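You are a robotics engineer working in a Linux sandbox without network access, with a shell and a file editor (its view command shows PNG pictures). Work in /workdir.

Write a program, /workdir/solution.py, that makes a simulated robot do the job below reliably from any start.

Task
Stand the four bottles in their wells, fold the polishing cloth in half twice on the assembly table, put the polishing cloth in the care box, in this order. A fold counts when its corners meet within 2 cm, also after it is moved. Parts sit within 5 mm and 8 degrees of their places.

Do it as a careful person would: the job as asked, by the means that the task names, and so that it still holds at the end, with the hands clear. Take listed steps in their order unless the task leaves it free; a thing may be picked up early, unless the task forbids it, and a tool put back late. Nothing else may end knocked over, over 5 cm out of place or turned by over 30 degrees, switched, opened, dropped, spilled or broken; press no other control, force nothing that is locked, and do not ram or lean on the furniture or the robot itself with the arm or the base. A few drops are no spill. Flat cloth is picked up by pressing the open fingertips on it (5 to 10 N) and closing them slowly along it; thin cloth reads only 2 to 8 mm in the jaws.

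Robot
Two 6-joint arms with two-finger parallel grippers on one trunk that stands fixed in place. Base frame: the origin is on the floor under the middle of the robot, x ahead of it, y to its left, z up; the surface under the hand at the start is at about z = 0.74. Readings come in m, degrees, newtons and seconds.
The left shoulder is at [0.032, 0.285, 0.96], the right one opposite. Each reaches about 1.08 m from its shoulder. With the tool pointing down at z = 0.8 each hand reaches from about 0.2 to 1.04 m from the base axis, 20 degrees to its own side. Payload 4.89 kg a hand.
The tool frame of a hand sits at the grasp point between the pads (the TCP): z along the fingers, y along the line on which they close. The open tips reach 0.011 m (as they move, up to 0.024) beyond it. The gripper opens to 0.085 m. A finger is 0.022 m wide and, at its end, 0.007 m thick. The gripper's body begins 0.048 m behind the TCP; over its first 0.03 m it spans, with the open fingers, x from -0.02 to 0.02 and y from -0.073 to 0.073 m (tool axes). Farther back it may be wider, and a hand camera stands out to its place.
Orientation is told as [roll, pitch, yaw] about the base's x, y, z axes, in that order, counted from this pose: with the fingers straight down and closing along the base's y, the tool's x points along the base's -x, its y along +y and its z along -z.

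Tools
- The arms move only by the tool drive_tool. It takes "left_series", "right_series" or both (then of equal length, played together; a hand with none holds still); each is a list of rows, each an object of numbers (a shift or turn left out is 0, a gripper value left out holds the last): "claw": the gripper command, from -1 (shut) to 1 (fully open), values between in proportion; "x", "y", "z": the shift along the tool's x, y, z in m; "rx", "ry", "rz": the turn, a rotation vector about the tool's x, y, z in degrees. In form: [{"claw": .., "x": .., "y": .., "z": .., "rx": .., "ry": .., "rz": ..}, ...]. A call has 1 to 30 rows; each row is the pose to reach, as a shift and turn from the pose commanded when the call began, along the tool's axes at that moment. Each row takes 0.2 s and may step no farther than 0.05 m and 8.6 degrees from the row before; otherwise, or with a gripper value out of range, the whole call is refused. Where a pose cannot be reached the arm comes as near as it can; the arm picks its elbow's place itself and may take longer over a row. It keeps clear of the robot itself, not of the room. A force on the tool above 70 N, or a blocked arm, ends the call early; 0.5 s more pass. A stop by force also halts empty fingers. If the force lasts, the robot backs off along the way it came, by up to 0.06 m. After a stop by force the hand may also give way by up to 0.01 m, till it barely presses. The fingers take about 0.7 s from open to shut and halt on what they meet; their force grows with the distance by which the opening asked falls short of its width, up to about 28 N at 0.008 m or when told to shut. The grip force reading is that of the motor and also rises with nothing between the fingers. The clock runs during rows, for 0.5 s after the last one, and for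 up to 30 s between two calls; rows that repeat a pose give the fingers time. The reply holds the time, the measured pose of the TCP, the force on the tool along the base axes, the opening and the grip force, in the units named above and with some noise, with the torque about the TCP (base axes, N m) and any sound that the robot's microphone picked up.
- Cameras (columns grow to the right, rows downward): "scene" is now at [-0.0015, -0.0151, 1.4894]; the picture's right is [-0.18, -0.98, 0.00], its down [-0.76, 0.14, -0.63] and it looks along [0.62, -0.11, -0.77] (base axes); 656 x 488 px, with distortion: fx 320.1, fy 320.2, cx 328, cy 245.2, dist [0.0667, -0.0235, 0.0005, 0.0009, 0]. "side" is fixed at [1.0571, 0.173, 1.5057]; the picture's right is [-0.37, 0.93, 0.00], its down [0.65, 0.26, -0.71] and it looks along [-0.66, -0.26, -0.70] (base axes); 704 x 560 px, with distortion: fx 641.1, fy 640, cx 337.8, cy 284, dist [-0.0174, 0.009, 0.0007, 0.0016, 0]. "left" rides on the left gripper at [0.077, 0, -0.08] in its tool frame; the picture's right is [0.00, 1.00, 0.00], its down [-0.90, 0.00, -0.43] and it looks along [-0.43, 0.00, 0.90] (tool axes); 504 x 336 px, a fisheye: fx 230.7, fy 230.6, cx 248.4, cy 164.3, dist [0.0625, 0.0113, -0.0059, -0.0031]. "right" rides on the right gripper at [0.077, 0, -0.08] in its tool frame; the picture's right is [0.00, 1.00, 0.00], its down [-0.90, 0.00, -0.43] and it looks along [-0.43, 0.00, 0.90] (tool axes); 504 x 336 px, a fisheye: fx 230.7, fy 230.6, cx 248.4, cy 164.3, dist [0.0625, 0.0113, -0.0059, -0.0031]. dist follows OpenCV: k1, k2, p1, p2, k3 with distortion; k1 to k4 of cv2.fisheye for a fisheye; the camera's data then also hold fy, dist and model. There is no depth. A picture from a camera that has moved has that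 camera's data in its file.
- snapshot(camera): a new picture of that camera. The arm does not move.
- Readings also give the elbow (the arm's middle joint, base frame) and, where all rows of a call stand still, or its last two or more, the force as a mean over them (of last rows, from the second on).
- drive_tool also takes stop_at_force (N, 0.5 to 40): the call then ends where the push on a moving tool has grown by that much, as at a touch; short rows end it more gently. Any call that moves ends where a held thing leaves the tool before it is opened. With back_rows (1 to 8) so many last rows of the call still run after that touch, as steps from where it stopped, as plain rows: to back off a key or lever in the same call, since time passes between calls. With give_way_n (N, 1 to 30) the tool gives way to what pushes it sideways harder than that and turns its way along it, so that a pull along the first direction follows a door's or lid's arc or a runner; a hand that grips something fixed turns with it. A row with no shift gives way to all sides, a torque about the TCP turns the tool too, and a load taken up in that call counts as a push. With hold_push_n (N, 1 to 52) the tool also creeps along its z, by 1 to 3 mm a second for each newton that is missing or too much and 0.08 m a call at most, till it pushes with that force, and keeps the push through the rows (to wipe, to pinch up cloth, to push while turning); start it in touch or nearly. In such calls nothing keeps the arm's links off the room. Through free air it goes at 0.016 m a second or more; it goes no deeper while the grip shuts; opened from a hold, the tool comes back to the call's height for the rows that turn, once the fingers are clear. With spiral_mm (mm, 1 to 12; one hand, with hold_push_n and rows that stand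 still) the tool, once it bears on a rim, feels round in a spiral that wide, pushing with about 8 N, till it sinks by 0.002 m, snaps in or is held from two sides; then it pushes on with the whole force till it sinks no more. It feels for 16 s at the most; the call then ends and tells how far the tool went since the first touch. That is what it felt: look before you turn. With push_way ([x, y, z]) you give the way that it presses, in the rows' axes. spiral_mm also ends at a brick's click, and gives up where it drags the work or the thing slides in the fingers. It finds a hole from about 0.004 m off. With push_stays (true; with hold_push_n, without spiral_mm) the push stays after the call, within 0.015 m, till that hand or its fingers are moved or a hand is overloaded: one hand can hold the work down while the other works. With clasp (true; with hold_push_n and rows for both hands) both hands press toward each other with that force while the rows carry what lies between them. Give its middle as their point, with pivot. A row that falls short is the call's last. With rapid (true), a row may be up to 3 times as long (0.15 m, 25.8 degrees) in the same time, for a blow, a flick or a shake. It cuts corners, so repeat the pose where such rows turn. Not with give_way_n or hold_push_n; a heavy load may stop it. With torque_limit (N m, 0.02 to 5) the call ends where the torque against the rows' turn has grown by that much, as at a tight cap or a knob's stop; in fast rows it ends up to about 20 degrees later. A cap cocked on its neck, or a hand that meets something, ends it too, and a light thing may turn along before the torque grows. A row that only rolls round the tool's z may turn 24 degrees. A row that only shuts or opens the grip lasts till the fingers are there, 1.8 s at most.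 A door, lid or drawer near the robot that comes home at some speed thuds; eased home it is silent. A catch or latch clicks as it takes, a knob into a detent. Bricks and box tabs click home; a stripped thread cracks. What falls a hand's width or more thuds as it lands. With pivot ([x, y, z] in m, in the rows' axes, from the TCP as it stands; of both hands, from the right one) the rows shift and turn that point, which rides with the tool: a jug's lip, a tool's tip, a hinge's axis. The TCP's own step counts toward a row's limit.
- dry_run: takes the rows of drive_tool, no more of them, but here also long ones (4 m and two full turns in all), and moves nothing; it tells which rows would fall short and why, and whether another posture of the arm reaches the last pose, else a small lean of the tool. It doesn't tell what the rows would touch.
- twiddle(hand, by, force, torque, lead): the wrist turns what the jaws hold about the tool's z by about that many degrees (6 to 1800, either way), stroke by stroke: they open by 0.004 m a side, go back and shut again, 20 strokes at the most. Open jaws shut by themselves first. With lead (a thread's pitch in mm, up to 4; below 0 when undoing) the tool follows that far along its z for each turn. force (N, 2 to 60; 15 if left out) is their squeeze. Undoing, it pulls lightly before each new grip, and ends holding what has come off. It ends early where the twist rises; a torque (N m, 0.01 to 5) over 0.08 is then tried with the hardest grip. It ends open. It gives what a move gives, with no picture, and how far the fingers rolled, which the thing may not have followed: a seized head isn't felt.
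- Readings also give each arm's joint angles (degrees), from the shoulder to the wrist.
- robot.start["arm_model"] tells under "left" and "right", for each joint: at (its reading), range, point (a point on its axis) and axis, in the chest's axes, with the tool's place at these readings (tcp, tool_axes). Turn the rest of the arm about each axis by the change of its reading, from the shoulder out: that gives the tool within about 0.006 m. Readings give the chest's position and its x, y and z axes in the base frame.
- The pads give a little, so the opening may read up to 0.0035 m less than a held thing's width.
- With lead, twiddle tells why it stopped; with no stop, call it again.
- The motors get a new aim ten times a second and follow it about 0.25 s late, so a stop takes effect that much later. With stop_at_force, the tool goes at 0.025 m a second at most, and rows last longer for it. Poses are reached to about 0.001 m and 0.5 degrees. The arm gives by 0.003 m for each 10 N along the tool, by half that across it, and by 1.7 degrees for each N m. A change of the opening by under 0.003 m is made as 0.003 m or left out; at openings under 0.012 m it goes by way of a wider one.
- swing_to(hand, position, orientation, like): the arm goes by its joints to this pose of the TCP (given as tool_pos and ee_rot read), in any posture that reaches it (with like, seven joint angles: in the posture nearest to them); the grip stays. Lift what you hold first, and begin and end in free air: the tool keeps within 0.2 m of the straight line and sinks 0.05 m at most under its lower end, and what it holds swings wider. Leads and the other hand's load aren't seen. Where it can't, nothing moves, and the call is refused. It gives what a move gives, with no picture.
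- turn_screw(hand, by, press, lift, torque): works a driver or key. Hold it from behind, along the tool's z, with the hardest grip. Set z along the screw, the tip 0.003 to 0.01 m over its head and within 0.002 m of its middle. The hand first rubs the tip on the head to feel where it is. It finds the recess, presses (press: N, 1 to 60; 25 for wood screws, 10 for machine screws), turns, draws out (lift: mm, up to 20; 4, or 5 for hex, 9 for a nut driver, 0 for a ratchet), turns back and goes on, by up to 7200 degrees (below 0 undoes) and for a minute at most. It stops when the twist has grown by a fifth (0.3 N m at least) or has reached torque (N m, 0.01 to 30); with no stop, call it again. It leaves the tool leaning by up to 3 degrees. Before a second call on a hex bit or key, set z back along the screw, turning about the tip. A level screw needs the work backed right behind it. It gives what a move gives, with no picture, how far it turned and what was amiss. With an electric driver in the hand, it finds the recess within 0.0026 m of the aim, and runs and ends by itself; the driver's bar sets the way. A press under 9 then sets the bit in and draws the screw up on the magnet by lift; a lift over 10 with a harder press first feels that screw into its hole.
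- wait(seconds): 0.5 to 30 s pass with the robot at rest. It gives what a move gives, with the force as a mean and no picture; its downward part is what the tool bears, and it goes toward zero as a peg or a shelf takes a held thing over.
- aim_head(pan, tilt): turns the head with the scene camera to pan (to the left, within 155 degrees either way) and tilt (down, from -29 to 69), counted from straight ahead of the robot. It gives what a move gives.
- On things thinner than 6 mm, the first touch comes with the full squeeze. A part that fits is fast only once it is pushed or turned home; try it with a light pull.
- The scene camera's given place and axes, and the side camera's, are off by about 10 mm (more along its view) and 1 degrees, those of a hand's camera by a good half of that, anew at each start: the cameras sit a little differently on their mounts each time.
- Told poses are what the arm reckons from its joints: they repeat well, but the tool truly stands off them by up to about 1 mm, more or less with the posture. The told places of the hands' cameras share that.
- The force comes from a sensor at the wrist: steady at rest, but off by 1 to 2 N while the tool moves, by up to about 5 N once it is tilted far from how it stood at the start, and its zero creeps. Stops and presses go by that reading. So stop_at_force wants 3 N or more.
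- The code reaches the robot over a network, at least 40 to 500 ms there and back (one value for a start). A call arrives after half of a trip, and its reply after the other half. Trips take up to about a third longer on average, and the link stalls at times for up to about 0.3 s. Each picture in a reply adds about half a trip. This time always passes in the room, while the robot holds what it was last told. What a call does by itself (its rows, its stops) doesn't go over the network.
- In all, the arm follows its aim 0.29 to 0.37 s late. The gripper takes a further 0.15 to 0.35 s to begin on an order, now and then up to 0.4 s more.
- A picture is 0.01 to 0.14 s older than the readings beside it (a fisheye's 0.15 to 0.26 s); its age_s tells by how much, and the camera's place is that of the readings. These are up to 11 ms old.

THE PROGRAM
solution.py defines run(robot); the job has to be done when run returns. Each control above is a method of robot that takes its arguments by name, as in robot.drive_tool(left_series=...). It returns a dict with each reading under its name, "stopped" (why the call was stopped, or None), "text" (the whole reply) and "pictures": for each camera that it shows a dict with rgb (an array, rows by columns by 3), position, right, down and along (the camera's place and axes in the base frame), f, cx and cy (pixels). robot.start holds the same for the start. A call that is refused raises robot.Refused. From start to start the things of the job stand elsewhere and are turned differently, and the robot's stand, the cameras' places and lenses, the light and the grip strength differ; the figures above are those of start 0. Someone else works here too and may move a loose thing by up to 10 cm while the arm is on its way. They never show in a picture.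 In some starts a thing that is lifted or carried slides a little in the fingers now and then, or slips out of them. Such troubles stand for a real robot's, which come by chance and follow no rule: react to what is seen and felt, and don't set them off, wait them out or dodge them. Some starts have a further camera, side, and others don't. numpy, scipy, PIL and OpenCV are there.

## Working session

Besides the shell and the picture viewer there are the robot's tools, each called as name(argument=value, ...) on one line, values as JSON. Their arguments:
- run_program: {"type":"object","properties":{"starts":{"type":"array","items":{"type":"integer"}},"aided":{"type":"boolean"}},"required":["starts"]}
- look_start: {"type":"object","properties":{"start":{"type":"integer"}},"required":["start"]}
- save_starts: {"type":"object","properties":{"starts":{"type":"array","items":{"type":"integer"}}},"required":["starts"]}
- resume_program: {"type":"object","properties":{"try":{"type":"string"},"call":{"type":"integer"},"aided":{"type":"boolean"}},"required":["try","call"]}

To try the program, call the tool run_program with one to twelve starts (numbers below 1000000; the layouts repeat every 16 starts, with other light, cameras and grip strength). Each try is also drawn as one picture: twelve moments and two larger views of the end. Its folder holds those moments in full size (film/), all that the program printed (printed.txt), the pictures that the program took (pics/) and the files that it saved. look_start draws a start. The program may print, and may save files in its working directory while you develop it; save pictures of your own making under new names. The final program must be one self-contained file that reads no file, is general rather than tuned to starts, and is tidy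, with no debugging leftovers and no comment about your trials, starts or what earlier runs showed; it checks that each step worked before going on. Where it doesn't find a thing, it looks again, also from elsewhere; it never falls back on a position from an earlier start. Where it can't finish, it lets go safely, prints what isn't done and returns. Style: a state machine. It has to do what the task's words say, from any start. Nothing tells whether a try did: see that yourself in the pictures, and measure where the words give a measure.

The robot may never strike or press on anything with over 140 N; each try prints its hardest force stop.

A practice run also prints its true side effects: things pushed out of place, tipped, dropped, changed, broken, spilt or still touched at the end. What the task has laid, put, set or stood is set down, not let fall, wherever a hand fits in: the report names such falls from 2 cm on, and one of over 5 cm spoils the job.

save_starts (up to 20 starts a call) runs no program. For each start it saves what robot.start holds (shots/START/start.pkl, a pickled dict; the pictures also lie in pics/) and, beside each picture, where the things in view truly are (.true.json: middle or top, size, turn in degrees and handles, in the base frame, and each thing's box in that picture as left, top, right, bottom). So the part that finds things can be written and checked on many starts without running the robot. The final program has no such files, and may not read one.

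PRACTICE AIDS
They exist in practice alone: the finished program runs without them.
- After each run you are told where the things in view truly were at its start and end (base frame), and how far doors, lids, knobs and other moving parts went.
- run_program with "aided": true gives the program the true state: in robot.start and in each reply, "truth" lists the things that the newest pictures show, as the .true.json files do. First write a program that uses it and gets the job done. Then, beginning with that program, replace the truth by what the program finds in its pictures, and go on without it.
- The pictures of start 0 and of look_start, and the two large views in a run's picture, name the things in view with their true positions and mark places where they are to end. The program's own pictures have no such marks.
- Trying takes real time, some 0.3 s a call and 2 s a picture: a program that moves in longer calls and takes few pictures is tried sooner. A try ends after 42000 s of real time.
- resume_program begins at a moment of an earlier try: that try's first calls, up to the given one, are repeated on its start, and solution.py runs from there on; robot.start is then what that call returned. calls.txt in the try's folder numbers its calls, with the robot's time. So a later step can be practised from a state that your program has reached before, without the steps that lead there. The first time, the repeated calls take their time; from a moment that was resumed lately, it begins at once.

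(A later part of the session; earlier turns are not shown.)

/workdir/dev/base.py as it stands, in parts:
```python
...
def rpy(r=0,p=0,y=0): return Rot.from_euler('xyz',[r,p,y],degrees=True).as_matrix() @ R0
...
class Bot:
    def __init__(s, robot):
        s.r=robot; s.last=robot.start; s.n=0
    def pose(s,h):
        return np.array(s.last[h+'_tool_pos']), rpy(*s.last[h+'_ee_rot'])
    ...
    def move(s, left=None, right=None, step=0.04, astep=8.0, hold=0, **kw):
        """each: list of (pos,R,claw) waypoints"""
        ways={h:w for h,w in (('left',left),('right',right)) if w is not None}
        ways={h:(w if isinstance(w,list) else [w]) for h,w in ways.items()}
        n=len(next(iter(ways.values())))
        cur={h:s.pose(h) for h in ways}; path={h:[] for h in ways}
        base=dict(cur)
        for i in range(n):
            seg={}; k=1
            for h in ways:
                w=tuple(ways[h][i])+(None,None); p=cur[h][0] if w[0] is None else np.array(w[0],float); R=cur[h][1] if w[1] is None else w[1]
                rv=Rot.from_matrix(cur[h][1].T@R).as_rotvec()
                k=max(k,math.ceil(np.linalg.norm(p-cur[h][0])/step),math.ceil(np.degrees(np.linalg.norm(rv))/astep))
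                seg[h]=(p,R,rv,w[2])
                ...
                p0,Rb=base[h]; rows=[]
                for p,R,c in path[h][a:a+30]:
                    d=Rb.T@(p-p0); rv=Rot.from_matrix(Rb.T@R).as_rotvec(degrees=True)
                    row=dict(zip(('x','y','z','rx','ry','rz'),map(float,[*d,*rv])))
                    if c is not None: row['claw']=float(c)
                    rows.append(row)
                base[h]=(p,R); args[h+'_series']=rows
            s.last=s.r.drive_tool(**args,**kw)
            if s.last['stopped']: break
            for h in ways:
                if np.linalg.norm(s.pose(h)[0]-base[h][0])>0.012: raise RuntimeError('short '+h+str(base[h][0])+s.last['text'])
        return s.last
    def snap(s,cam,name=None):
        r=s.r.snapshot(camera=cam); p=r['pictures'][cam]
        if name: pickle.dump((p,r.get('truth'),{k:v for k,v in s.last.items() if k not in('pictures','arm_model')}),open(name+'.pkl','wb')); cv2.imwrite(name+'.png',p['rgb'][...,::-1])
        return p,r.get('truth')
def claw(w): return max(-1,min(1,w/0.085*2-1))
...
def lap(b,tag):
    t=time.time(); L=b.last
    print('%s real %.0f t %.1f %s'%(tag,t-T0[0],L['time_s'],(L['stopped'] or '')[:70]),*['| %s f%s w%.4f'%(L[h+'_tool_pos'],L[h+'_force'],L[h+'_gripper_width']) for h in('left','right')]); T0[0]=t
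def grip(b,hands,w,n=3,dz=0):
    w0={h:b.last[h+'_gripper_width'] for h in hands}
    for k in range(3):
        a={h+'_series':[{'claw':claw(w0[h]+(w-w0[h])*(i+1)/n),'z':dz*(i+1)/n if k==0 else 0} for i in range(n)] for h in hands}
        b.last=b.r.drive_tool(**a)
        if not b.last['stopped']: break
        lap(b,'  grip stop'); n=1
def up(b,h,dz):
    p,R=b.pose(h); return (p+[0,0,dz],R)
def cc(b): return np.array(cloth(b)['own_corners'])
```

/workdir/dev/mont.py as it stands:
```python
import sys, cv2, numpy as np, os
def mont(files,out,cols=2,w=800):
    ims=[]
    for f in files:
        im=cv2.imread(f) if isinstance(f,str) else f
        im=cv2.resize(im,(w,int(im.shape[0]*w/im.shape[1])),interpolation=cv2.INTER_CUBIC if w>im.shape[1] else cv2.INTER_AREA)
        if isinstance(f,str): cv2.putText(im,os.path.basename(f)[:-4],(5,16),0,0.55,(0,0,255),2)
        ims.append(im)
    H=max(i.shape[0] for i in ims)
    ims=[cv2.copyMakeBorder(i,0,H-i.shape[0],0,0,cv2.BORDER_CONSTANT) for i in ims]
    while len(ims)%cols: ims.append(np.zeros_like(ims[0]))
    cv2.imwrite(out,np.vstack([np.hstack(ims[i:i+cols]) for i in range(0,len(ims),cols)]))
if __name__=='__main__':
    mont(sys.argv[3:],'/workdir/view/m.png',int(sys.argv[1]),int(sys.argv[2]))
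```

View /workdir/view/m.png

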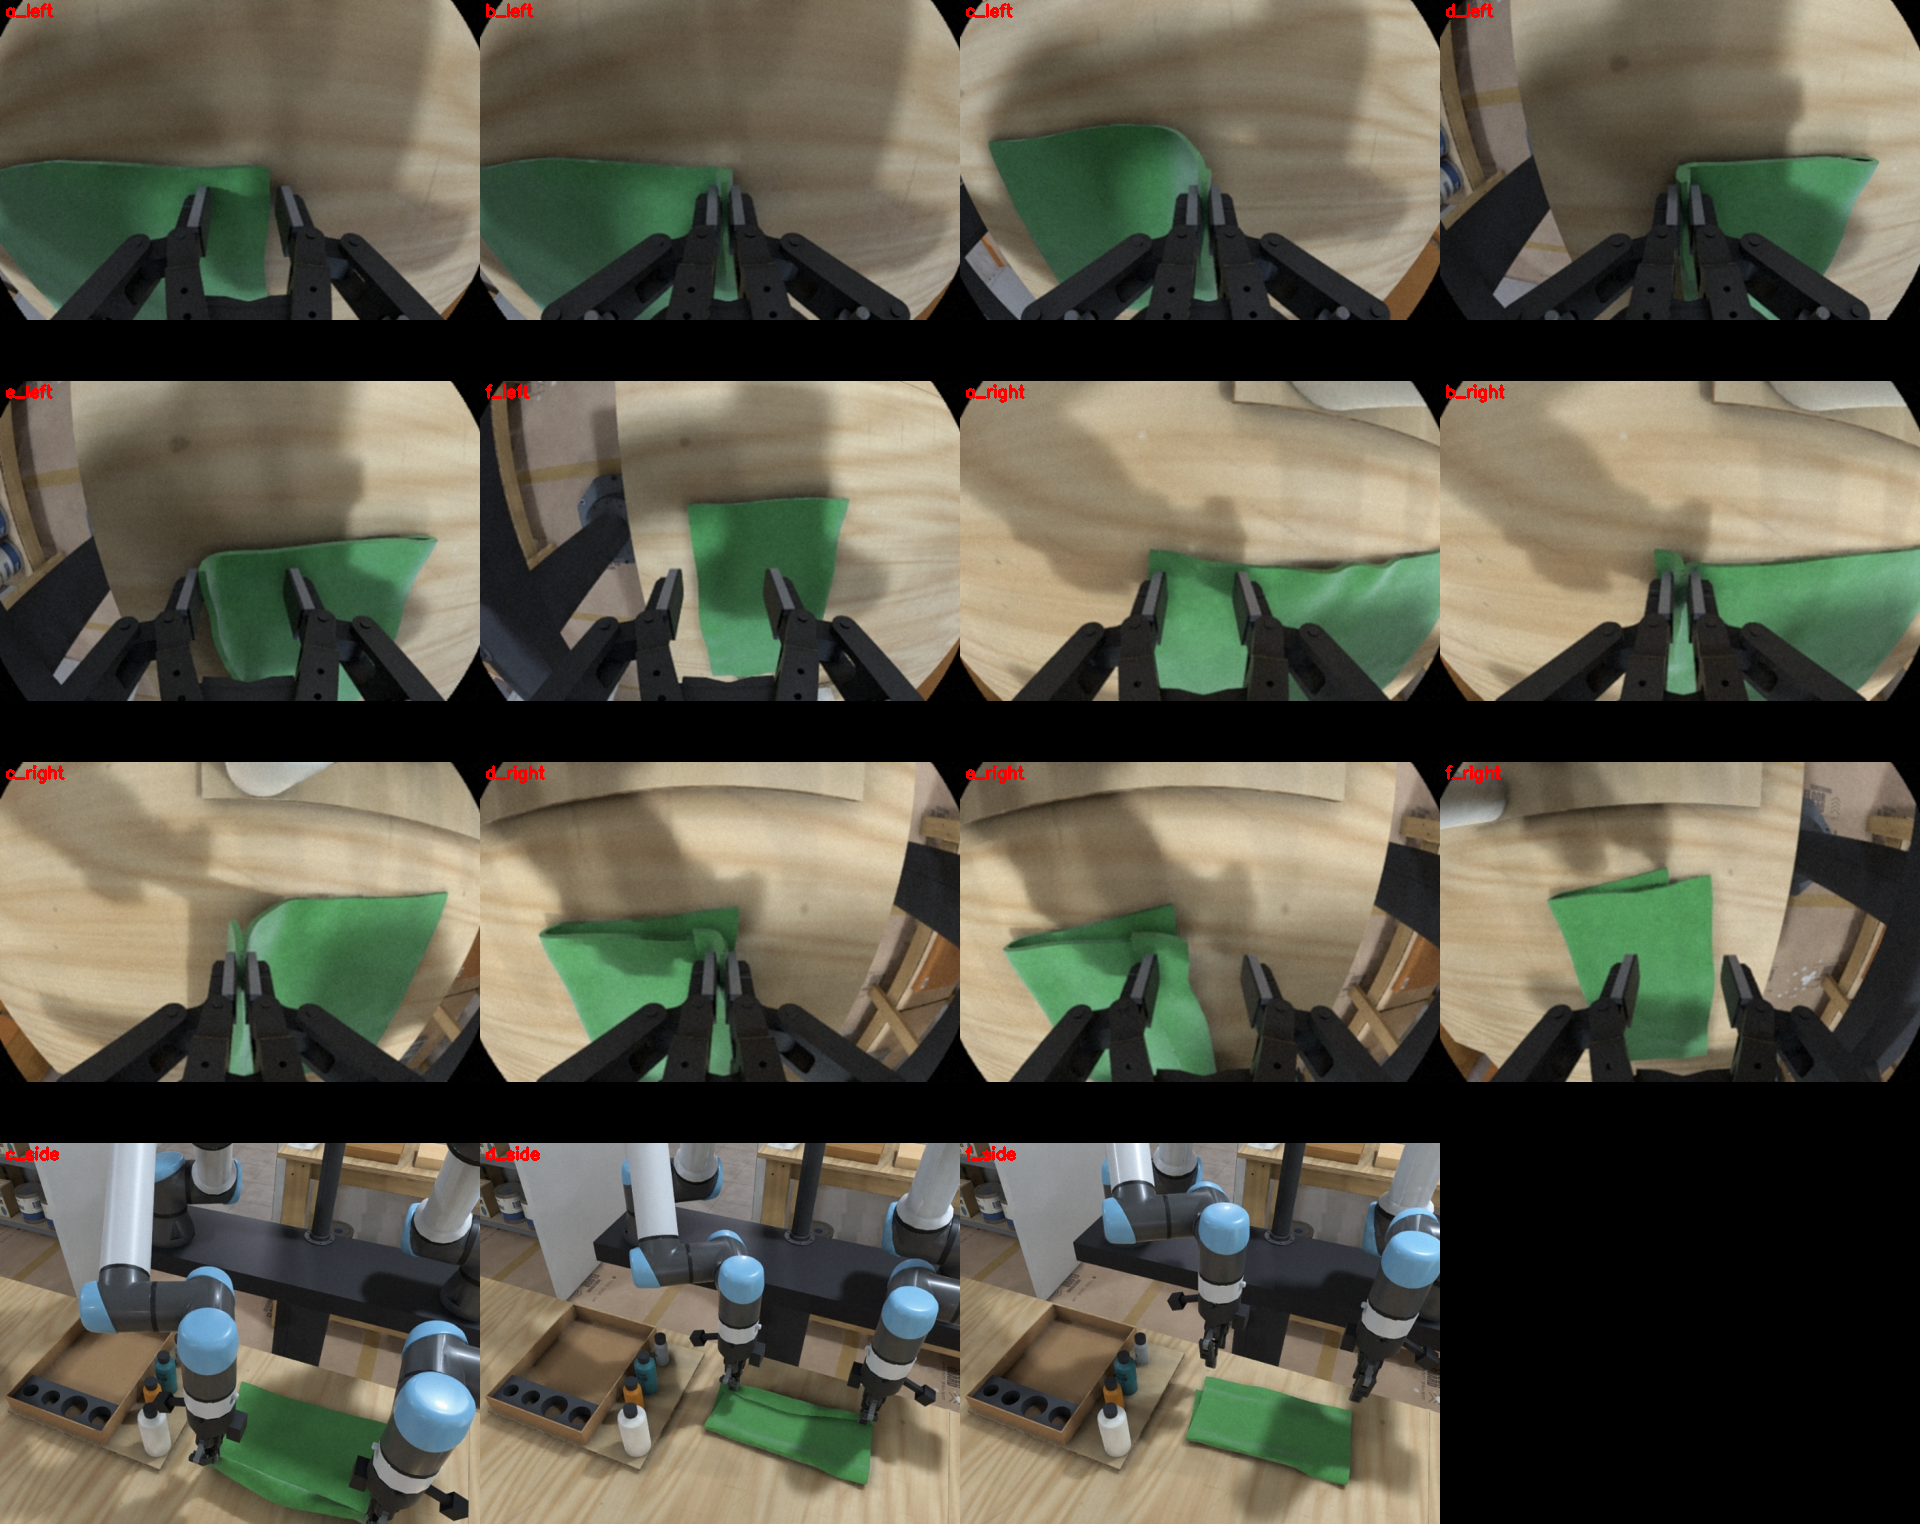

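```bash
cd /workdir && python3 - <<'EOF'
s=open('dev/base.py').read()
s=s.replace("s.r=robot; s.last=robot.start; s.n=0","s.r=robot; s.last=robot.start; s.n=0; s.cmd={h:s.pose(h) for h in('left','right')}")
s=s.replace("cur={h:s.pose(h) for h in ways}","cur={h:s.cmd[h] for h in ways}")
s=s.replace("""            if s.last['stopped']: break
            for h in ways:
""","""            for h in ways: s.cmd[h]=s.pose(h) if s.last['stopped'] else base[h]
            if s.last['stopped']: break
            for h in ways:
""")
s=s.replace("p,R=b.pose(h); return (p+[0,0,dz],R)","p,R=b.cmd[h]; return (p+[0,0,dz],R)")
s=s.replace("""        if not b.last['stopped']: break
        lap""","""        for h in hands: b.cmd[h]=b.pose(h) if b.last['stopped'] else (b.cmd[h][0]+b.cmd[h][1]@[0,0,dz if k==0 else 0],b.cmd[h][1])
        if not b.last['stopped']: break
        lap""")
s+='''
def unit(v): v=np.array(v,float); return v/np.linalg.norm(v)
def tool(close,cam,tilt=0):
    """vertical tool closing along close, camera on the cam side; tilt>0 lowers the finger on the +close side"""
    c=unit([close[0],close[1],0]); z=np.array([0,0,-1.]); x=np.cross(c,z)
    if x[:2]@np.array(cam[:2])<0: x=-x
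    R=np.column_stack([x,np.cross(z,x),z])
    return Rot.from_rotvec(np.cross(c,z)*np.radians(tilt)).as_matrix()@R
'''
open('dev/base.py','w').write(s)
EOF
cat > dev/exp6.py <<'EOF'
def run(robot):
    b=Bot(robot); b.last=robot.wait(seconds=0.5); b.cmd={h:b.pose(h) for h in('left','right')}
    c=cc(b); RL=rpy(0,0,-90); RR=rpy(0,0,90)
    pL=c[2][:2]+[-0.014,-0.022]; pR=c[3][:2]+[-0.014,0.022]
    b.move(left=[([*pL,0.86],RL,claw(0.04)),([*pL,0.772],RL),([*pL,0.7615],RL)],right=[([*pR,0.86],RR,claw(0.04)),([*pR,0.772],RR),([*pR,0.7615],RR)]); lap(b,'down')
    grip(b,['left','right'],0,n=1,dz=-0.0015); lap(b,'shut'); c1=cc(b)
    oL=c[2][1]-pL[1]; oR=c[3][1]-pR[1]
    tL=c1[1][:2]+[0.034,-oL]; tR=c1[0][:2]+[0.034,-oR]
    def arc(p,t,H,ze): return [([*(p+(t-p)*s),z],) for s,z in((0.06,0.80),(0.25,0.76+H*0.85),(0.5,0.76+H),(0.75,0.76+H*0.8),(0.93,0.80),(1,ze))]
    b.move(left=arc(pL,tL,0.11,0.778),right=arc(pR,tR,0.11,0.778)); lap(b,'fold'); cc(b)
    b.snap('left','a_left'); b.snap('right','a_right')
    grip(b,['left','right'],0.06,n=1); lap(b,'open'); cc(b)
    b.move(left=up(b,'left',0.1),right=up(b,'right',0.1)); lap(b,'up'); c=cc(b)
    b.snap('left','b_left'); b.snap('right','b_right')
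    # second fold
    A=(c[1]+c[2])[:2]/2; B=(c[0]+c[3])[:2]/2; d=unit(A-B); n=np.array([d[1],-d[0]])
    R=tool(d,[-1,0],3); p=A-0.017*d+0.065*n
    b.move(left=[([*p,0.86],R,claw(0.046)),([*p,0.776],R),([*p,0.762],R)],right=[([0.5,-0.25,1.0],rpy(0,0,45))]*3); lap(b,'down')
    b.snap('left','c_left')
    grip(b,['left'],0,n=1,dz=-0.0015); lap(b,'shut'); c=cc(b)
    b.snap('left','d_left')
    B=(c[0]+c[3])[:2]/2; t=B+0.04*d+0.065*n
    w=arc(p,t,0.11,0.785)
    b.move(left=w[:3]); lap(b,'half'); cc(b); b.snap('side','e_side'); b.snap('left','e_left')
    b.move(left=w[3:]); lap(b,'fold'); cc(b); b.snap('left','f_left')
    grip(b,['left'],0.07,n=1); lap(b,'open'); cc(b)
    b.move(left=up(b,'left',0.1)); lap(b,'up'); c=cc(b)
    b.snap('left','g_left'); b.snap('side','g_side')
EOF
cat dev/base.py dev/exp6.py > solution.py
```

```text
(no output)
```

resume_program(try="005_start0", call=12, aided=true)

```text
start 0: the program ran to its end; ended at 52 s after 23 calls; force stops 0; side effects: none; picture: runs/007_start0/film.png
truly, at the start (base frame, m): sealer bottle middle [0.554, -0.173, 0.806], turned 78.0 degrees; cleaner bottle middle [0.687, -0.127, 0.814], turned -17.0 degrees; polish bottle middle [0.613, -0.171, 0.799], turned -77.0 degrees; filler bottle middle [0.471, -0.179, 0.793], turned 16.0 degrees; polishing cloth middle [0.538, 0.115, 0.765], its own corners [[0.608, 0.18, 0.744], [0.549, 0.093, 0.742], [0.456, 0.205, 0.744], [0.628, 0.05, 0.751]], 20% lying open; assembly table top [0.76, -0.14, 0.74], turned -90.0 degrees; care box top [0.534, -0.335, 0.756], turned -90.0 degrees; care box middle [0.57, -0.335, 0.774], turned -90.0 degrees; care kit board middle [0.57, -0.28, 0.746], turned -90.0 degrees
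truly, at the end (base frame, m): sealer bottle middle [0.554, -0.173, 0.806], turned 78.0 degrees; cleaner bottle middle [0.687, -0.127, 0.814], turned -17.0 degrees; polish bottle middle [0.613, -0.171, 0.799], turned -77.0 degrees; filler bottle middle [0.471, -0.179, 0.793], turned 16.0 degrees; polishing cloth middle [0.544, 0.061, 0.753], its own corners [[0.466, -0.024, 0.743], [0.468, 0.0, 0.77], [0.468, -0.016, 0.759], [0.472, -0.022, 0.754]], 26% lying open; assembly table top [0.76, -0.14, 0.74], turned -90.0 degrees; care box top [0.534, -0.335, 0.756], turned -90.0 degrees; care kit board middle [0.57, -0.28, 0.746], turned -90.0 degrees; care box middle [0.57, -0.335, 0.774], turned -90.0 degrees
 f[-2.1, 0.4, 9.5] w0.0047 | [0.7575, -0.0012, 0.7669] f[-0.5, 1.4, 6.0] w0.0051
 CLOTH [0.627, 0.136, 0.743] [[0.47, -0.032, 0.743], [0.467, 0.29, 0.743], [0.756, 0.293, 0.746], [0.758, -0.023, 0.745]] open 0.96 top 0.758
fold real 34 t 31.5  | [0.5014, 0.2686, 0.7783] f[0.5, -0.3, 0.4] w0.0044 | [0.5045, -0.0093, 0.7792] f[0.4, 0.8, 0.1] w0.0044
 CLOTH [0.546, 0.134, 0.747] [[0.465, -0.032, 0.743], [0.466, 0.29, 0.743], [0.503, 0.291, 0.758], [0.505, -0.031, 0.757]] open 0.52 top 0.771
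open real 22 t 33.9  | [0.5017, 0.2686, 0.7784] f[0.6, 0.1, 0.1] w0.0600 | [0.5047, -0.0093, 0.7793] f[0.1, 0.3, -0.1] w0.0600
 CLOTH [0.544, 0.134, 0.747] [[0.466, -0.032, 0.743], [0.466, 0.29, 0.743], [0.475, 0.289, 0.766], [0.48, -0.028, 0.767]] open 0.52 top 0.767
up real 8 t 35.3  | [0.5011, 0.2687, 0.8785] f[0.8, 0.3, -0.4] w0.0600 | [0.5047, -0.0095, 0.8788] f[-0.1, -0.1, 0.0] w0.0600
 CLOTH [0.544, 0.134, 0.746] [[0.466, -0.032, 0.743], [0.466, 0.29, 0.743], [0.467, 0.29, 0.757], [0.474, -0.03, 0.758]] open 0.52 top 0.761
down real 14 t 39.9  | [0.5322, 0.2745, 0.765] f[-0.7, -0.5, 8.4] w0.0467 | [0.5001, -0.25, 1.0004] f[0.0, 0.4, -0.4] w0.0600
shut real 42 t 43.2  | [0.533, 0.2731, 0.7682] f[0.1, -0.9, 11.5] w0.0084 | [0.4999, -0.25, 1.0004] f[-0.1, 0.3, -0.2] w0.0600
 CLOTH [0.543, 0.147, 0.747] [[0.465, -0.017, 0.743], [0.485, 0.303, 0.743], [0.478, 0.299, 0.768], [0.474, -0.015, 0.758]] open 0.49 top 0.769
half real 32 t 45.3  | [0.5328, 0.1487, 0.8701] f[0.3, 0.5, -0.7] w0.0076 | [0.5001, -0.25, 1.0003] f[-0.1, 0.0, -0.3] w0.0600
 CLOTH [0.543, 0.112, 0.774] [[0.465, -0.017, 0.743], [0.524, 0.194, 0.847], [0.479, 0.178, 0.863], [0.474, -0.015, 0.758]] open 0.32 top 0.867
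fold real 34 t 47.8  | [0.5336, 0.0253, 0.7857] f[0.3, 1.7, 1.3] w0.0080 | [0.5, -0.25, 1.0004] f[-0.3, 0.1, 0.0] w0.0600
 CLOTH [0.544, 0.064, 0.755] [[0.466, -0.024, 0.743], [0.501, 0.062, 0.784], [0.477, 0.047, 0.788], [0.474, -0.022, 0.757]] open 0.26 top 0.806
open real 34 t 50.3  | [0.5332, 0.0248, 0.7853] f[0.6, 0.1, 0.4] w0.0705 | [0.5001, -0.2499, 1.0004] f[-0.5, 0.1, 0.0] w0.0600
 CLOTH [0.544, 0.061, 0.753] [[0.466, -0.024, 0.743], [0.468, 0.0, 0.77], [0.468, -0.016, 0.759], [0.472, -0.022, 0.754]] open 0.26 top 0.784
up real 4 t 51.8  | [0.5334, 0.0249, 0.8848] f[0.4, 0.0, -0.4] w0.0705 | [0.5001, -0.2499, 1.0003] f[-0.2, 0.1, -0.1] w0.0600
 CLOTH [0.544, 0.061, 0.753] [[0.466, -0.024, 0.743], [0.468, 0.0, 0.77], [0.468, -0.016, 0.759], [0.472, -0.022, 0.754]] open 0.26 top 0.784
```

```bash
cd /workdir; R=$(ls -d runs/* | tail -1); echo $R; cat $R/calls.txt | tr '\n' ';'; python3 dev/mont.py 4 480 $R/[a-z]_{left,right}.png $R/[a-z]_side.png
```

```text
runs/007_start0
1 5.4 s drive_tool;2 5.6 s snapshot;3 5.9 s snapshot;4 7.2 s drive_tool;5 9.1 s drive_tool;6 12.2 s drive_tool;7 15.8 s drive_tool;8 16.0 s snapshot;9 16.2 s snapshot;10 21.0 s drive_tool;11 21.2 s snapshot;12 21.5 s snapshot;13 22.7 s wait;14 26.8 s drive_tool;15 28.6 s drive_tool;16 31.5 s drive_tool;17 31.6 s snapshot;18 31.9 s snapshot;19 33.9 s drive_tool;20 35.3 s drive_tool;21 35.5 s snapshot;22 35.8 s snapshot;23 39.9 s drive_tool;24 40.1 s snapshot;25 43.2 s drive_tool;26 43.4 s snapshot;27 45.3 s drive_tool;28 45.5 s snapshot;29 45.8 s snapshot;30 47.8 s drive_tool;31 48.0 s snapshot;32 50.3 s drive_tool;33 51.8 s drive_tool;34 52.0 s snapshot;35 52.2 s snapshot;
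```

View /workdir/view/m.png

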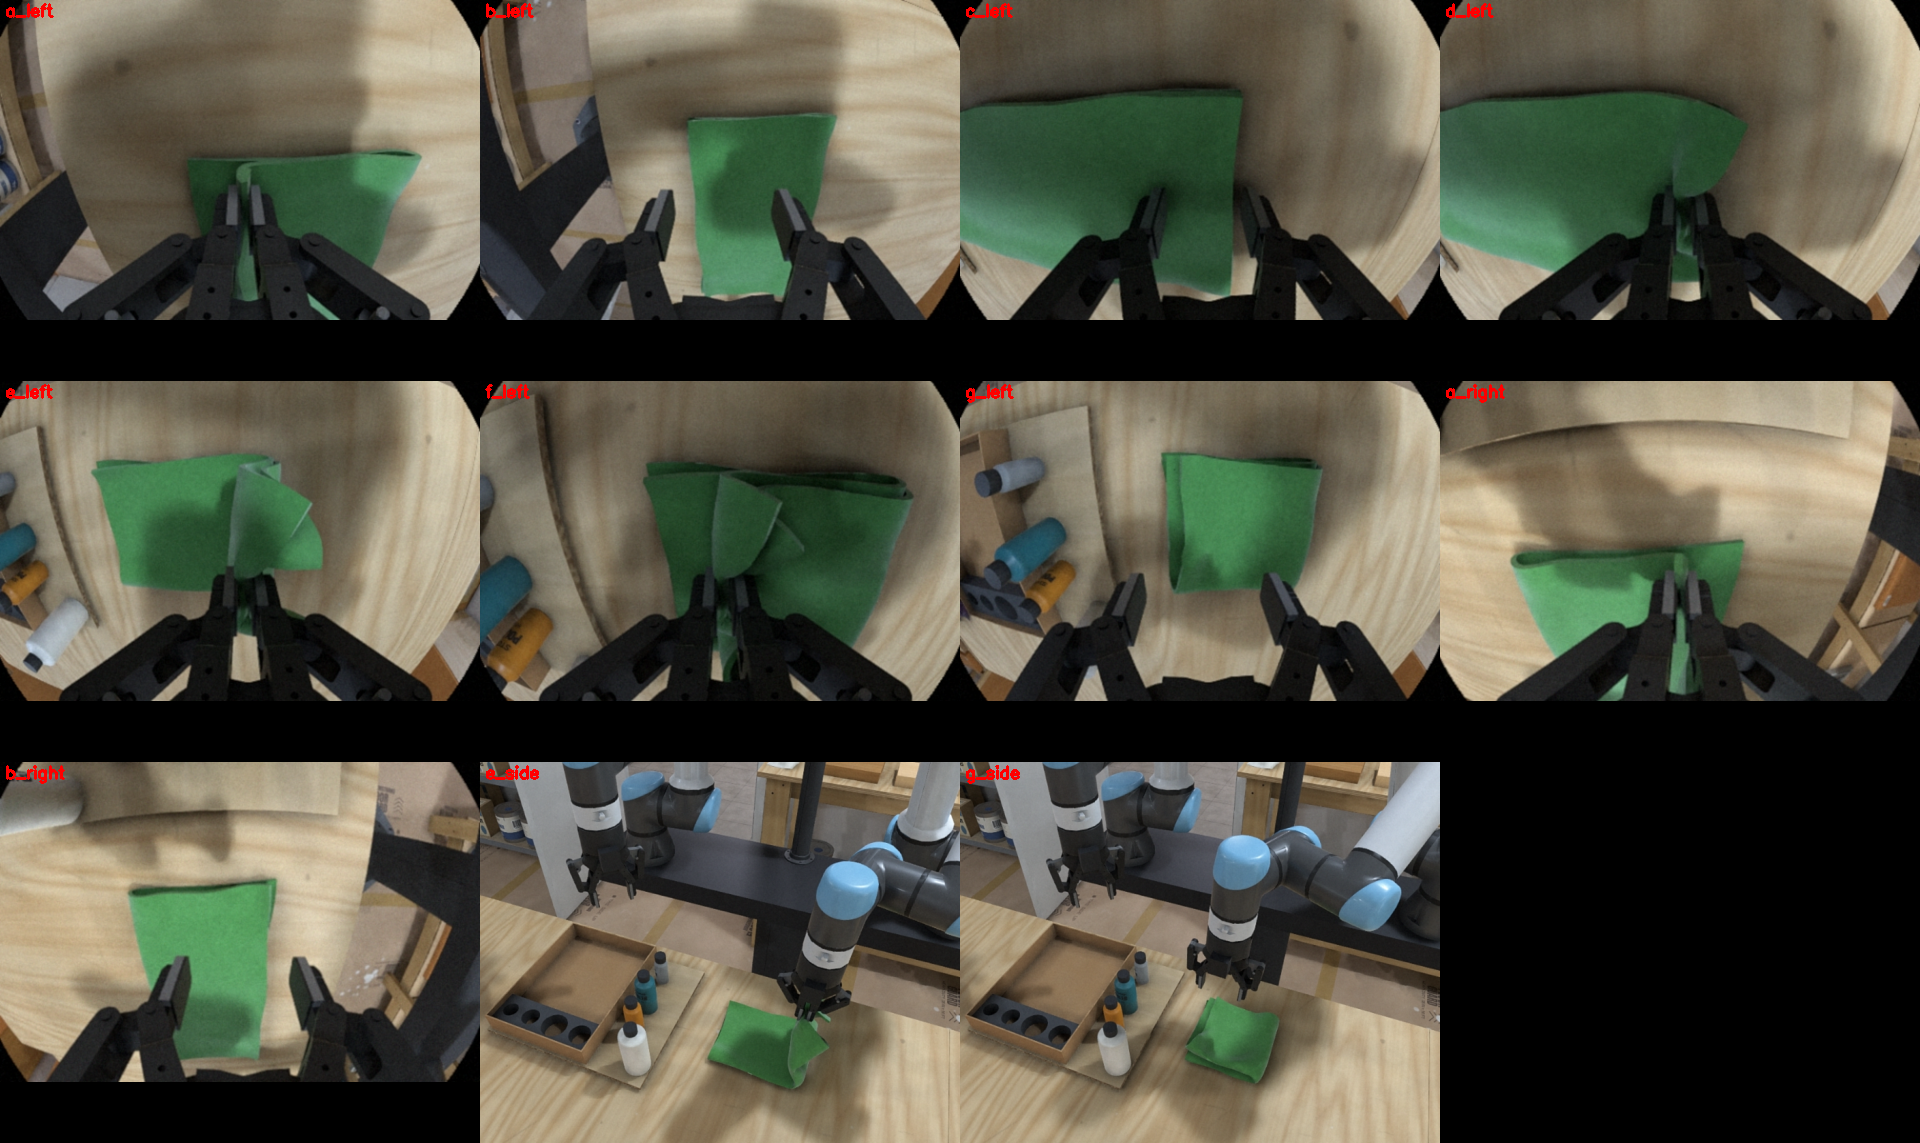

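```bash
cd /workdir && cat > dev/exp7.py <<'EOF'
def run(robot):
    b=Bot(robot); b.last=robot.wait(seconds=0.5); b.cmd={h:b.pose(h) for h in('left','right')}
    c=cc(b); lap(b,'begin')
    d=np.array([0,-1.]); R=tool(d,[-1,0],5); p=np.array([0.468+0.065,-0.024+0.024])
    b.move(left=([0.5,0.35,0.98],rpy(0,0,0)),right=([0.5,-0.2,1.0],R,claw(0.06)))
    b.move(right=[([*p,0.95],R),([*p,0.79],R),([*p,0.763],R)]); lap(b,'down'); cc(b)
    b.snap('right','a_right')
    grip(b,['right'],0,n=1,dz=-0.003); lap(b,'shut'); cc(b)
    b.snap('right','b_right')
    R=tool(d,[-1,0],0)
    b.move(right=[([p[0],p[1]+0.02,0.83],R),([p[0],p[1]+0.07,0.90],R),([p[0],p[1]+0.07,1.06],R)]); lap(b,'lift'); cc(b)
    b.snap('right','c_right'); b.snap('side','c_side')
    x=0.534-0.015
    b.move(right=[([x,-0.275,1.06],),([x,-0.275,0.91],)]); lap(b,'over'); cc(b); b.snap('side','d_side')
    b.move(right=[([x,-0.285,0.87],),([x,-0.33,0.82],),([x,-0.37,0.797],)],step=0.025); lap(b,'lay'); cc(b); b.snap('right','e_right')
    grip(b,['right'],0.08,n=1); lap(b,'open'); cc(b)
    b.move(right=up(b,'right',0.1)); lap(b,'up'); c=cc(b)
    b.snap('right','f_right'); b.snap('side','f_side')
EOF
cat dev/base.py dev/exp7.py > solution.py
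```

```text
(no output)
```

resume_program(try="007_start0", call=35, aided=true)

```text
start 0: the program ran to its end; ended at 76 s after 17 calls; force stops 0; side effects: none; picture: runs/008_start0/film.png
truly, at the start (base frame, m): sealer bottle middle [0.554, -0.173, 0.806], turned 78.0 degrees; cleaner bottle middle [0.687, -0.127, 0.814], turned -17.0 degrees; polish bottle middle [0.613, -0.171, 0.799], turned -77.0 degrees; filler bottle middle [0.471, -0.179, 0.793], turned 16.0 degrees; polishing cloth middle [0.538, 0.115, 0.765], its own corners [[0.608, 0.18, 0.744], [0.549, 0.093, 0.742], [0.456, 0.205, 0.744], [0.628, 0.05, 0.751]], 20% lying open; assembly table top [0.76, -0.14, 0.74], turned -90.0 degrees; care box top [0.534, -0.335, 0.756], turned -90.0 degrees; care box middle [0.57, -0.335, 0.774], turned -90.0 degrees; care kit board middle [0.57, -0.28, 0.746], turned -90.0 degrees
truly, at the end (base frame, m): sealer bottle middle [0.554, -0.173, 0.806], turned 78.0 degrees; cleaner bottle middle [0.687, -0.127, 0.814], turned -17.0 degrees; polish bottle middle [0.613, -0.171, 0.799], turned -77.0 degrees; filler bottle middle [0.471, -0.179, 0.793], turned 16.0 degrees; polishing cloth middle [0.53, -0.308, 0.776], its own corners [[0.563, -0.34, 0.758], [0.452, -0.37, 0.771], [0.457, -0.379, 0.764], [0.46, -0.374, 0.759]], 23% lying open; assembly table top [0.76, -0.14, 0.74], turned -90.0 degrees; care box top [0.534, -0.335, 0.756], turned -90.0 degrees; care box middle [0.57, -0.335, 0.774], turned -90.0 degrees; care kit board middle [0.57, -0.28, 0.746], turned -90.0 degrees; purple t-shirt middle [0.737, -0.708, 0.784], its own corners (two of the hem, then the upper outer ends) [[0.745, -0.802, 0.743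], [0.719, -0.698, 0.742], [0.866, -0.789, 0.752], [0.678, -0.777, 0.741]], the middle of its top edge [0.769, -0.598, 0.745], 12% lying open
 CLOTH [0.544, 0.061, 0.753] [[0.466, -0.024, 0.743], [0.468, 0.0, 0.77], [0.468, -0.016, 0.759], [0.472, -0.022, 0.754]] open 0.26 top 0.784
begin real 265 t 53.5  | [0.5334, 0.025, 0.8849] f[0.4, 0.1, -0.5] w0.0705 | [0.5001, -0.2498, 1.0004] f[0.0, -0.2, -0.4] w0.0600
down real 16 t 59.4  | [0.4993, 0.3499, 0.9807] f[0.5, -0.5, -0.6] w0.0705 | [0.5334, 0.0009, 0.7658] f[-1.3, 0.1, 9.0] w0.0612
 CLOTH [0.544, 0.06, 0.753] [[0.466, -0.024, 0.743], [0.47, 0.0, 0.772], [0.468, -0.016, 0.758], [0.472, -0.022, 0.754]] open 0.26 top 0.782
shut real 49 t 62.3  | [0.4992, 0.3498, 0.9808] f[0.6, -0.6, -0.9] w0.0705 | [0.5339, 0.0018, 0.7729] f[0.3, 3.3, 15.5] w0.0141
 CLOTH [0.544, 0.043, 0.755] [[0.498, -0.033, 0.743], [0.474, -0.002, 0.789], [0.473, -0.011, 0.789], [0.485, -0.029, 0.777]] open 0.24 top 0.792
lift real 49 t 65.3  | [0.4994, 0.3498, 0.9806] f[0.7, -0.3, -0.5] w0.0705 | [0.5334, 0.0692, 1.0606] f[0.2, -0.4, -0.2] w0.0084
 CLOTH [0.544, 0.071, 0.975] [[0.581, 0.027, 0.842], [0.492, 0.11, 1.056], [0.47, 0.068, 1.076], [0.483, 0.043, 1.071]] open 0.13 top 1.076
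over real 56 t 69.3  | [0.4995, 0.3499, 0.9806] f[0.4, -0.5, 0.4] w0.0705 | [0.5186, -0.2753, 0.9097] f[-0.1, 0.2, -0.3] w0.0084
 CLOTH [0.529, -0.277, 0.829] [[0.562, -0.34, 0.761], [0.474, -0.236, 0.908], [0.456, -0.275, 0.925], [0.467, -0.298, 0.919]] open 0.16 top 0.925
lay real 33 t 71.9  | [0.4994, 0.3499, 0.9806] f[0.0, -0.2, 0.6] w0.0705 | [0.5193, -0.3702, 0.7975] f[-0.4, 2.1, 3.3] w0.0084
 CLOTH [0.528, -0.332, 0.778] [[0.566, -0.358, 0.758], [0.459, -0.364, 0.813], [0.457, -0.378, 0.812], [0.465, -0.391, 0.801]] open 0.2 top 0.816
open real 34 t 74.2  | [0.4994, 0.3498, 0.9806] f[0.0, 0.3, 0.6] w0.0705 | [0.5187, -0.3703, 0.7965] f[-0.2, -0.2, 0.2] w0.0808
 CLOTH [0.53, -0.308, 0.776] [[0.563, -0.34, 0.758], [0.456, -0.371, 0.773], [0.46, -0.38, 0.764], [0.461, -0.374, 0.759]] open 0.22 top 0.805
up real 16 t 75.6  | [0.4994, 0.3498, 0.9806] f[0.6, 0.0, 0.1] w0.0705 | [0.5187, -0.3699, 0.8964] f[-0.5, 0.2, -0.1] w0.0808
 CLOTH [0.53, -0.308, 0.776] [[0.563, -0.34, 0.758], [0.452, -0.37, 0.771], [0.457, -0.379, 0.764], [0.46, -0.374, 0.759]] open 0.23 top 0.803
```

```bash
cd /workdir; R=$(ls -d runs/* | tail -1); echo $R; head -3 $R/printed.txt; python3 dev/mont.py 4 480 $R/[a-z]_right.png $R/[a-z]_side.png
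```

```text
runs/008_start0
 CLOTH [0.544, 0.061, 0.753] [[0.466, -0.024, 0.743], [0.468, 0.0, 0.77], [0.468, -0.016, 0.759], [0.472, -0.022, 0.754]] open 0.26 top 0.784
begin real 265 t 53.5  | [0.5334, 0.025, 0.8849] f[0.4, 0.1, -0.5] w0.0705 | [0.5001, -0.2498, 1.0004] f[0.0, -0.2, -0.4] w0.0600
down real 16 t 59.4  | [0.4993, 0.3499, 0.9807] f[0.5, -0.5, -0.6] w0.0705 | [0.5334, 0.0009, 0.7658] f[-1.3, 0.1, 9.0] w0.0612
```

View /workdir/view/m.png

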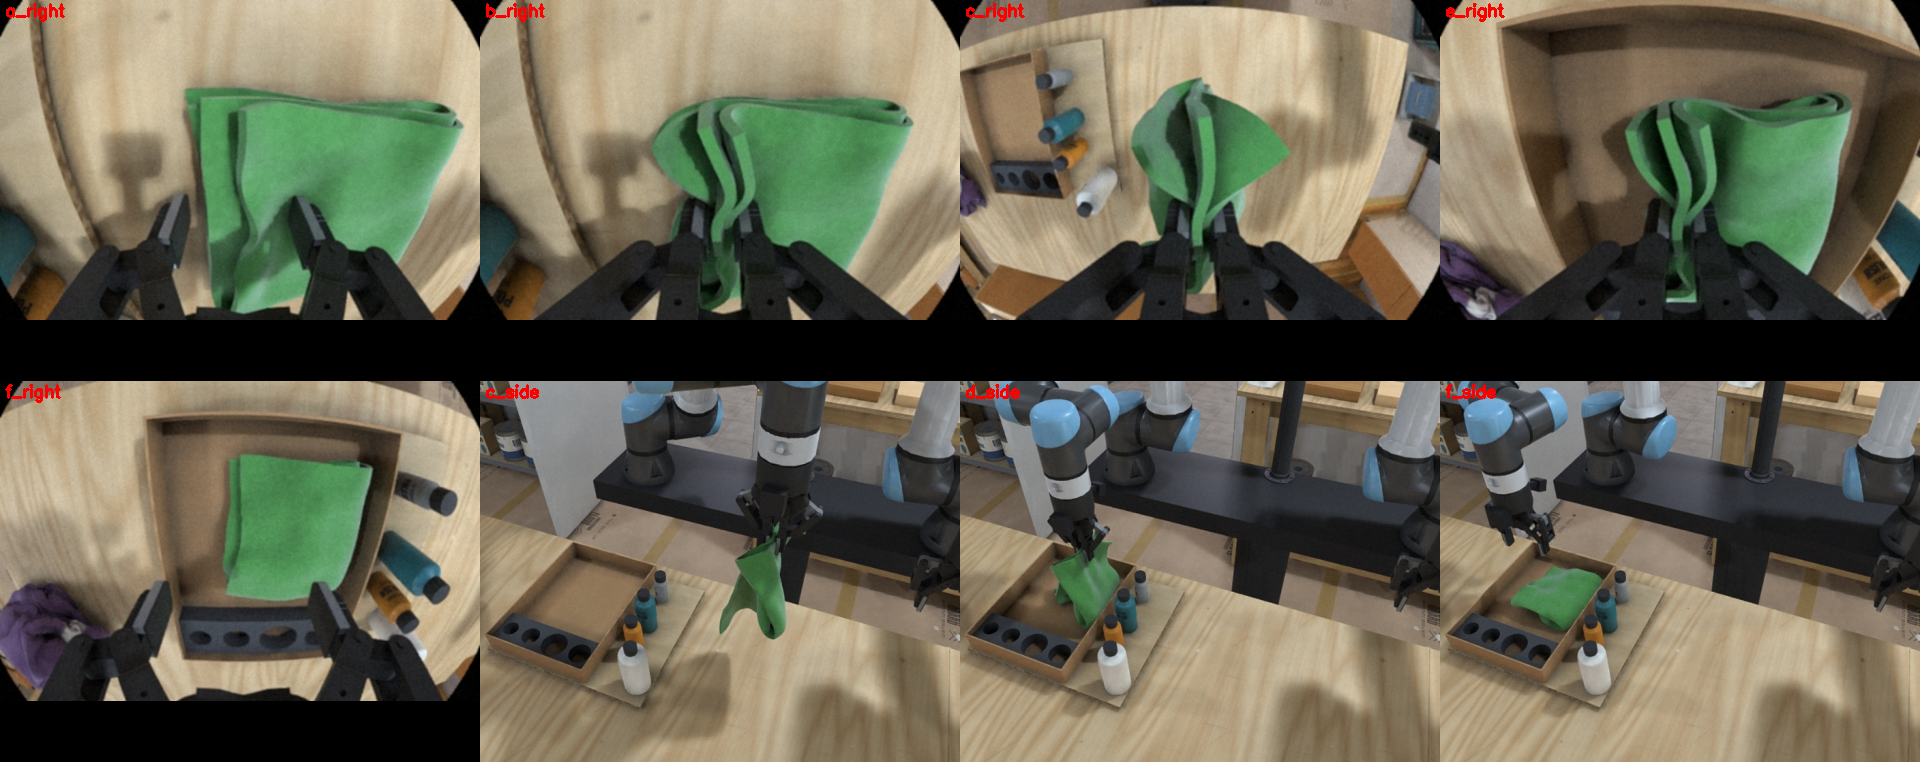

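```bash
cd /workdir && cat > dev/exp8.py <<'EOF'
def run(robot):
    b=Bot(robot)
    lap(b,'begin')
    d=np.array([0,-1.]); R=tool(d,[-1,0],11); p=np.array([0.468+0.05,-0.024+0.028])
    b.move(left=([0.5,0.35,0.98],rpy(0,0,0)),right=([0.5,-0.2,1.0],R,claw(0.06)))
    b.move(right=[([*p,0.95],R),([*p,0.79],R),([*p,0.7615],R)]); lap(b,'down'); cc(b)
    b.snap('right','a_right')
    grip(b,['right'],0,n=1,dz=-0.002); lap(b,'shut'); cc(b)
    b.snap('right','b_right')
    R=tool(d,[-1,0],0)
    b.move(right=[([p[0],p[1]+0.02,0.83],R),([p[0],p[1]+0.07,0.90],R),([p[0],p[1]+0.07,1.06],R)]); lap(b,'lift'); c=cc(b)
    b.snap('right','c_right'); b.snap('side','c_side')
    if c[0][2]<0.95: return
    x=0.534-0.03
    b.move(right=[([x,-0.285,1.06],),([x,-0.285,0.91],)]); lap(b,'over'); cc(b); b.snap('side','d_side')
    b.move(right=[([x,-0.295,0.87],),([x,-0.34,0.82],),([x,-0.38,0.797],)],step=0.025); lap(b,'lay'); cc(b); b.snap('right','e_right')
    grip(b,['right'],0.08,n=1); lap(b,'open'); cc(b)
    b.move(right=up(b,'right',0.1)); lap(b,'up'); c=cc(b)
    b.snap('right','f_right'); b.snap('side','f_side')
EOF
cat dev/base.py dev/exp8.py > solution.py
```

```text
(no output)
```

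resume_program(try="007_start0", call=35, aided=true)

```text
start 0: the program ran to its end; ended at 75 s after 16 calls; force stops 0; side effects: none; picture: runs/009_start0/film.png
truly, at the start (base frame, m): sealer bottle middle [0.554, -0.173, 0.806], turned 78.0 degrees; cleaner bottle middle [0.687, -0.127, 0.814], turned -17.0 degrees; polish bottle middle [0.613, -0.171, 0.799], turned -77.0 degrees; filler bottle middle [0.471, -0.179, 0.793], turned 16.0 degrees; polishing cloth middle [0.538, 0.115, 0.765], its own corners [[0.608, 0.18, 0.744], [0.549, 0.093, 0.742], [0.456, 0.205, 0.744], [0.628, 0.05, 0.751]], 20% lying open; assembly table top [0.76, -0.14, 0.74], turned -90.0 degrees; care box top [0.534, -0.335, 0.756], turned -90.0 degrees; care box middle [0.57, -0.335, 0.774], turned -90.0 degrees; care kit board middle [0.57, -0.28, 0.746], turned -90.0 degrees
truly, at the end (base frame, m): sealer bottle middle [0.554, -0.173, 0.806], turned 78.0 degrees; cleaner bottle middle [0.687, -0.127, 0.814], turned -17.0 degrees; polish bottle middle [0.613, -0.171, 0.799], turned -77.0 degrees; filler bottle middle [0.471, -0.179, 0.793], turned 16.0 degrees; polishing cloth middle [0.525, -0.342, 0.773], its own corners [[0.456, -0.424, 0.759], [0.46, -0.403, 0.797], [0.462, -0.421, 0.784], [0.464, -0.426, 0.776]], 24% lying open; assembly table top [0.76, -0.14, 0.74], turned -90.0 degrees; care box top [0.534, -0.335, 0.756], turned -90.0 degrees; care box middle [0.57, -0.335, 0.774], turned -90.0 degrees; care kit board middle [0.57, -0.28, 0.746], turned -90.0 degrees; purple t-shirt middle [0.737, -0.708, 0.784], its own corners (two of the hem, then the upper outer ends) [[0.745, -0.802, 0.743], [0.719, -0.698, 0.742],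 [0.866, -0.789, 0.752], [0.678, -0.777, 0.741]], the middle of its top edge [0.769, -0.598, 0.745], 12% lying open
begin real 1 t 52.2  | [0.5333, 0.025, 0.8848] f[0.6, 0.2, -0.6] w0.0705 | [0.5001, -0.2498, 1.0005] f[-0.1, 0.0, -0.1] w0.0600
down real 19 t 58.0  | [0.4991, 0.3493, 0.981] f[0.2, 0.3, -0.2] w0.0705 | [0.5186, 0.0041, 0.7648] f[-2.6, -2.1, 9.2] w0.0608
 CLOTH [0.544, 0.06, 0.753] [[0.466, -0.024, 0.743], [0.469, 0.001, 0.77], [0.468, -0.015, 0.758], [0.472, -0.022, 0.754]] open 0.26 top 0.782
shut real 38 t 60.3  | [0.4989, 0.3493, 0.981] f[0.4, 0.5, -0.2] w0.0705 | [0.52, 0.0059, 0.771] f[-0.7, 2.1, 18.0] w0.0173
 CLOTH [0.544, 0.05, 0.756] [[0.477, -0.019, 0.754], [0.475, 0.014, 0.79], [0.473, 0.0, 0.79], [0.486, -0.022, 0.756]] open 0.23 top 0.794
lift real 43 t 63.4  | [0.4992, 0.3492, 0.9809] f[0.4, 0.5, -0.1] w0.0705 | [0.5179, 0.0736, 1.0599] f[0.2, 0.3, -0.9] w0.0141
 CLOTH [0.536, 0.078, 0.994] [[0.473, 0.048, 1.043], [0.481, 0.101, 1.073], [0.471, 0.074, 1.08], [0.483, 0.045, 1.046]] open 0.12 top 1.08
over real 55 t 67.4  | [0.4992, 0.3498, 0.9807] f[-0.1, 0.4, 0.2] w0.0705 | [0.5046, -0.2856, 0.9099] f[-0.3, 0.2, -0.6] w0.0141
 CLOTH [0.523, -0.286, 0.844] [[0.459, -0.311, 0.893], [0.467, -0.258, 0.923], [0.458, -0.286, 0.93], [0.47, -0.314, 0.896]] open 0.11 top 0.93
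lay real 43 t 70.0  | [0.4993, 0.3497, 0.9806] f[-0.3, 0.4, 0.2] w0.0705 | [0.504, -0.3794, 0.7981] f[0.0, 2.9, 4.6] w0.0141
 CLOTH [0.524, -0.341, 0.775] [[0.463, -0.408, 0.782], [0.462, -0.363, 0.814], [0.457, -0.383, 0.817], [0.472, -0.41, 0.784]] open 0.21 top 0.817
open real 57 t 73.2  | [0.4993, 0.3497, 0.9807] f[0.0, 0.7, 0.3] w0.0705 | [0.5044, -0.38, 0.7987] f[0.0, 0.2, -0.3] w0.0804
 CLOTH [0.524, -0.34, 0.773] [[0.455, -0.421, 0.761], [0.458, -0.398, 0.797], [0.459, -0.416, 0.786], [0.462, -0.421, 0.778]] open 0.24 top 0.805
up real 13 t 74.6  | [0.4993, 0.3496, 0.9807] f[0.1, 0.4, 0.2] w0.0705 | [0.5037, -0.3803, 0.8969] f[-0.4, 0.2, -0.4] w0.0804
 CLOTH [0.525, -0.342, 0.773] [[0.456, -0.424, 0.759], [0.46, -0.403, 0.797], [0.462, -0.421, 0.784], [0.464, -0.426, 0.776]] open 0.24 top 0.799
```

```bash
cd /workdir; R=$(ls -d runs/* | tail -1); echo $R; head -5 $R/printed.txt; python3 dev/mont.py 4 480 $R/[a-z]_right.png $R/[a-z]_side.png
```

```text
runs/009_start0
begin real 1 t 52.2  | [0.5333, 0.025, 0.8848] f[0.6, 0.2, -0.6] w0.0705 | [0.5001, -0.2498, 1.0005] f[-0.1, 0.0, -0.1] w0.0600
down real 19 t 58.0  | [0.4991, 0.3493, 0.981] f[0.2, 0.3, -0.2] w0.0705 | [0.5186, 0.0041, 0.7648] f[-2.6, -2.1, 9.2] w0.0608
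 CLOTH [0.544, 0.06, 0.753] [[0.466, -0.024, 0.743], [0.469, 0.001, 0.77], [0.468, -0.015, 0.758], [0.472, -0.022, 0.754]] open 0.26 top 0.782
shut real 38 t 60.3  | [0.4989, 0.3493, 0.981] f[0.4, 0.5, -0.2] w0.0705 | [0.52, 0.0059, 0.771] f[-0.7, 2.1, 18.0] w0.0173
 CLOTH [0.544, 0.05, 0.756] [[0.477, -0.019, 0.754], [0.475, 0.014, 0.79], [0.473, 0.0, 0.79], [0.486, -0.022, 0.756]] open 0.23 top 0.794
```

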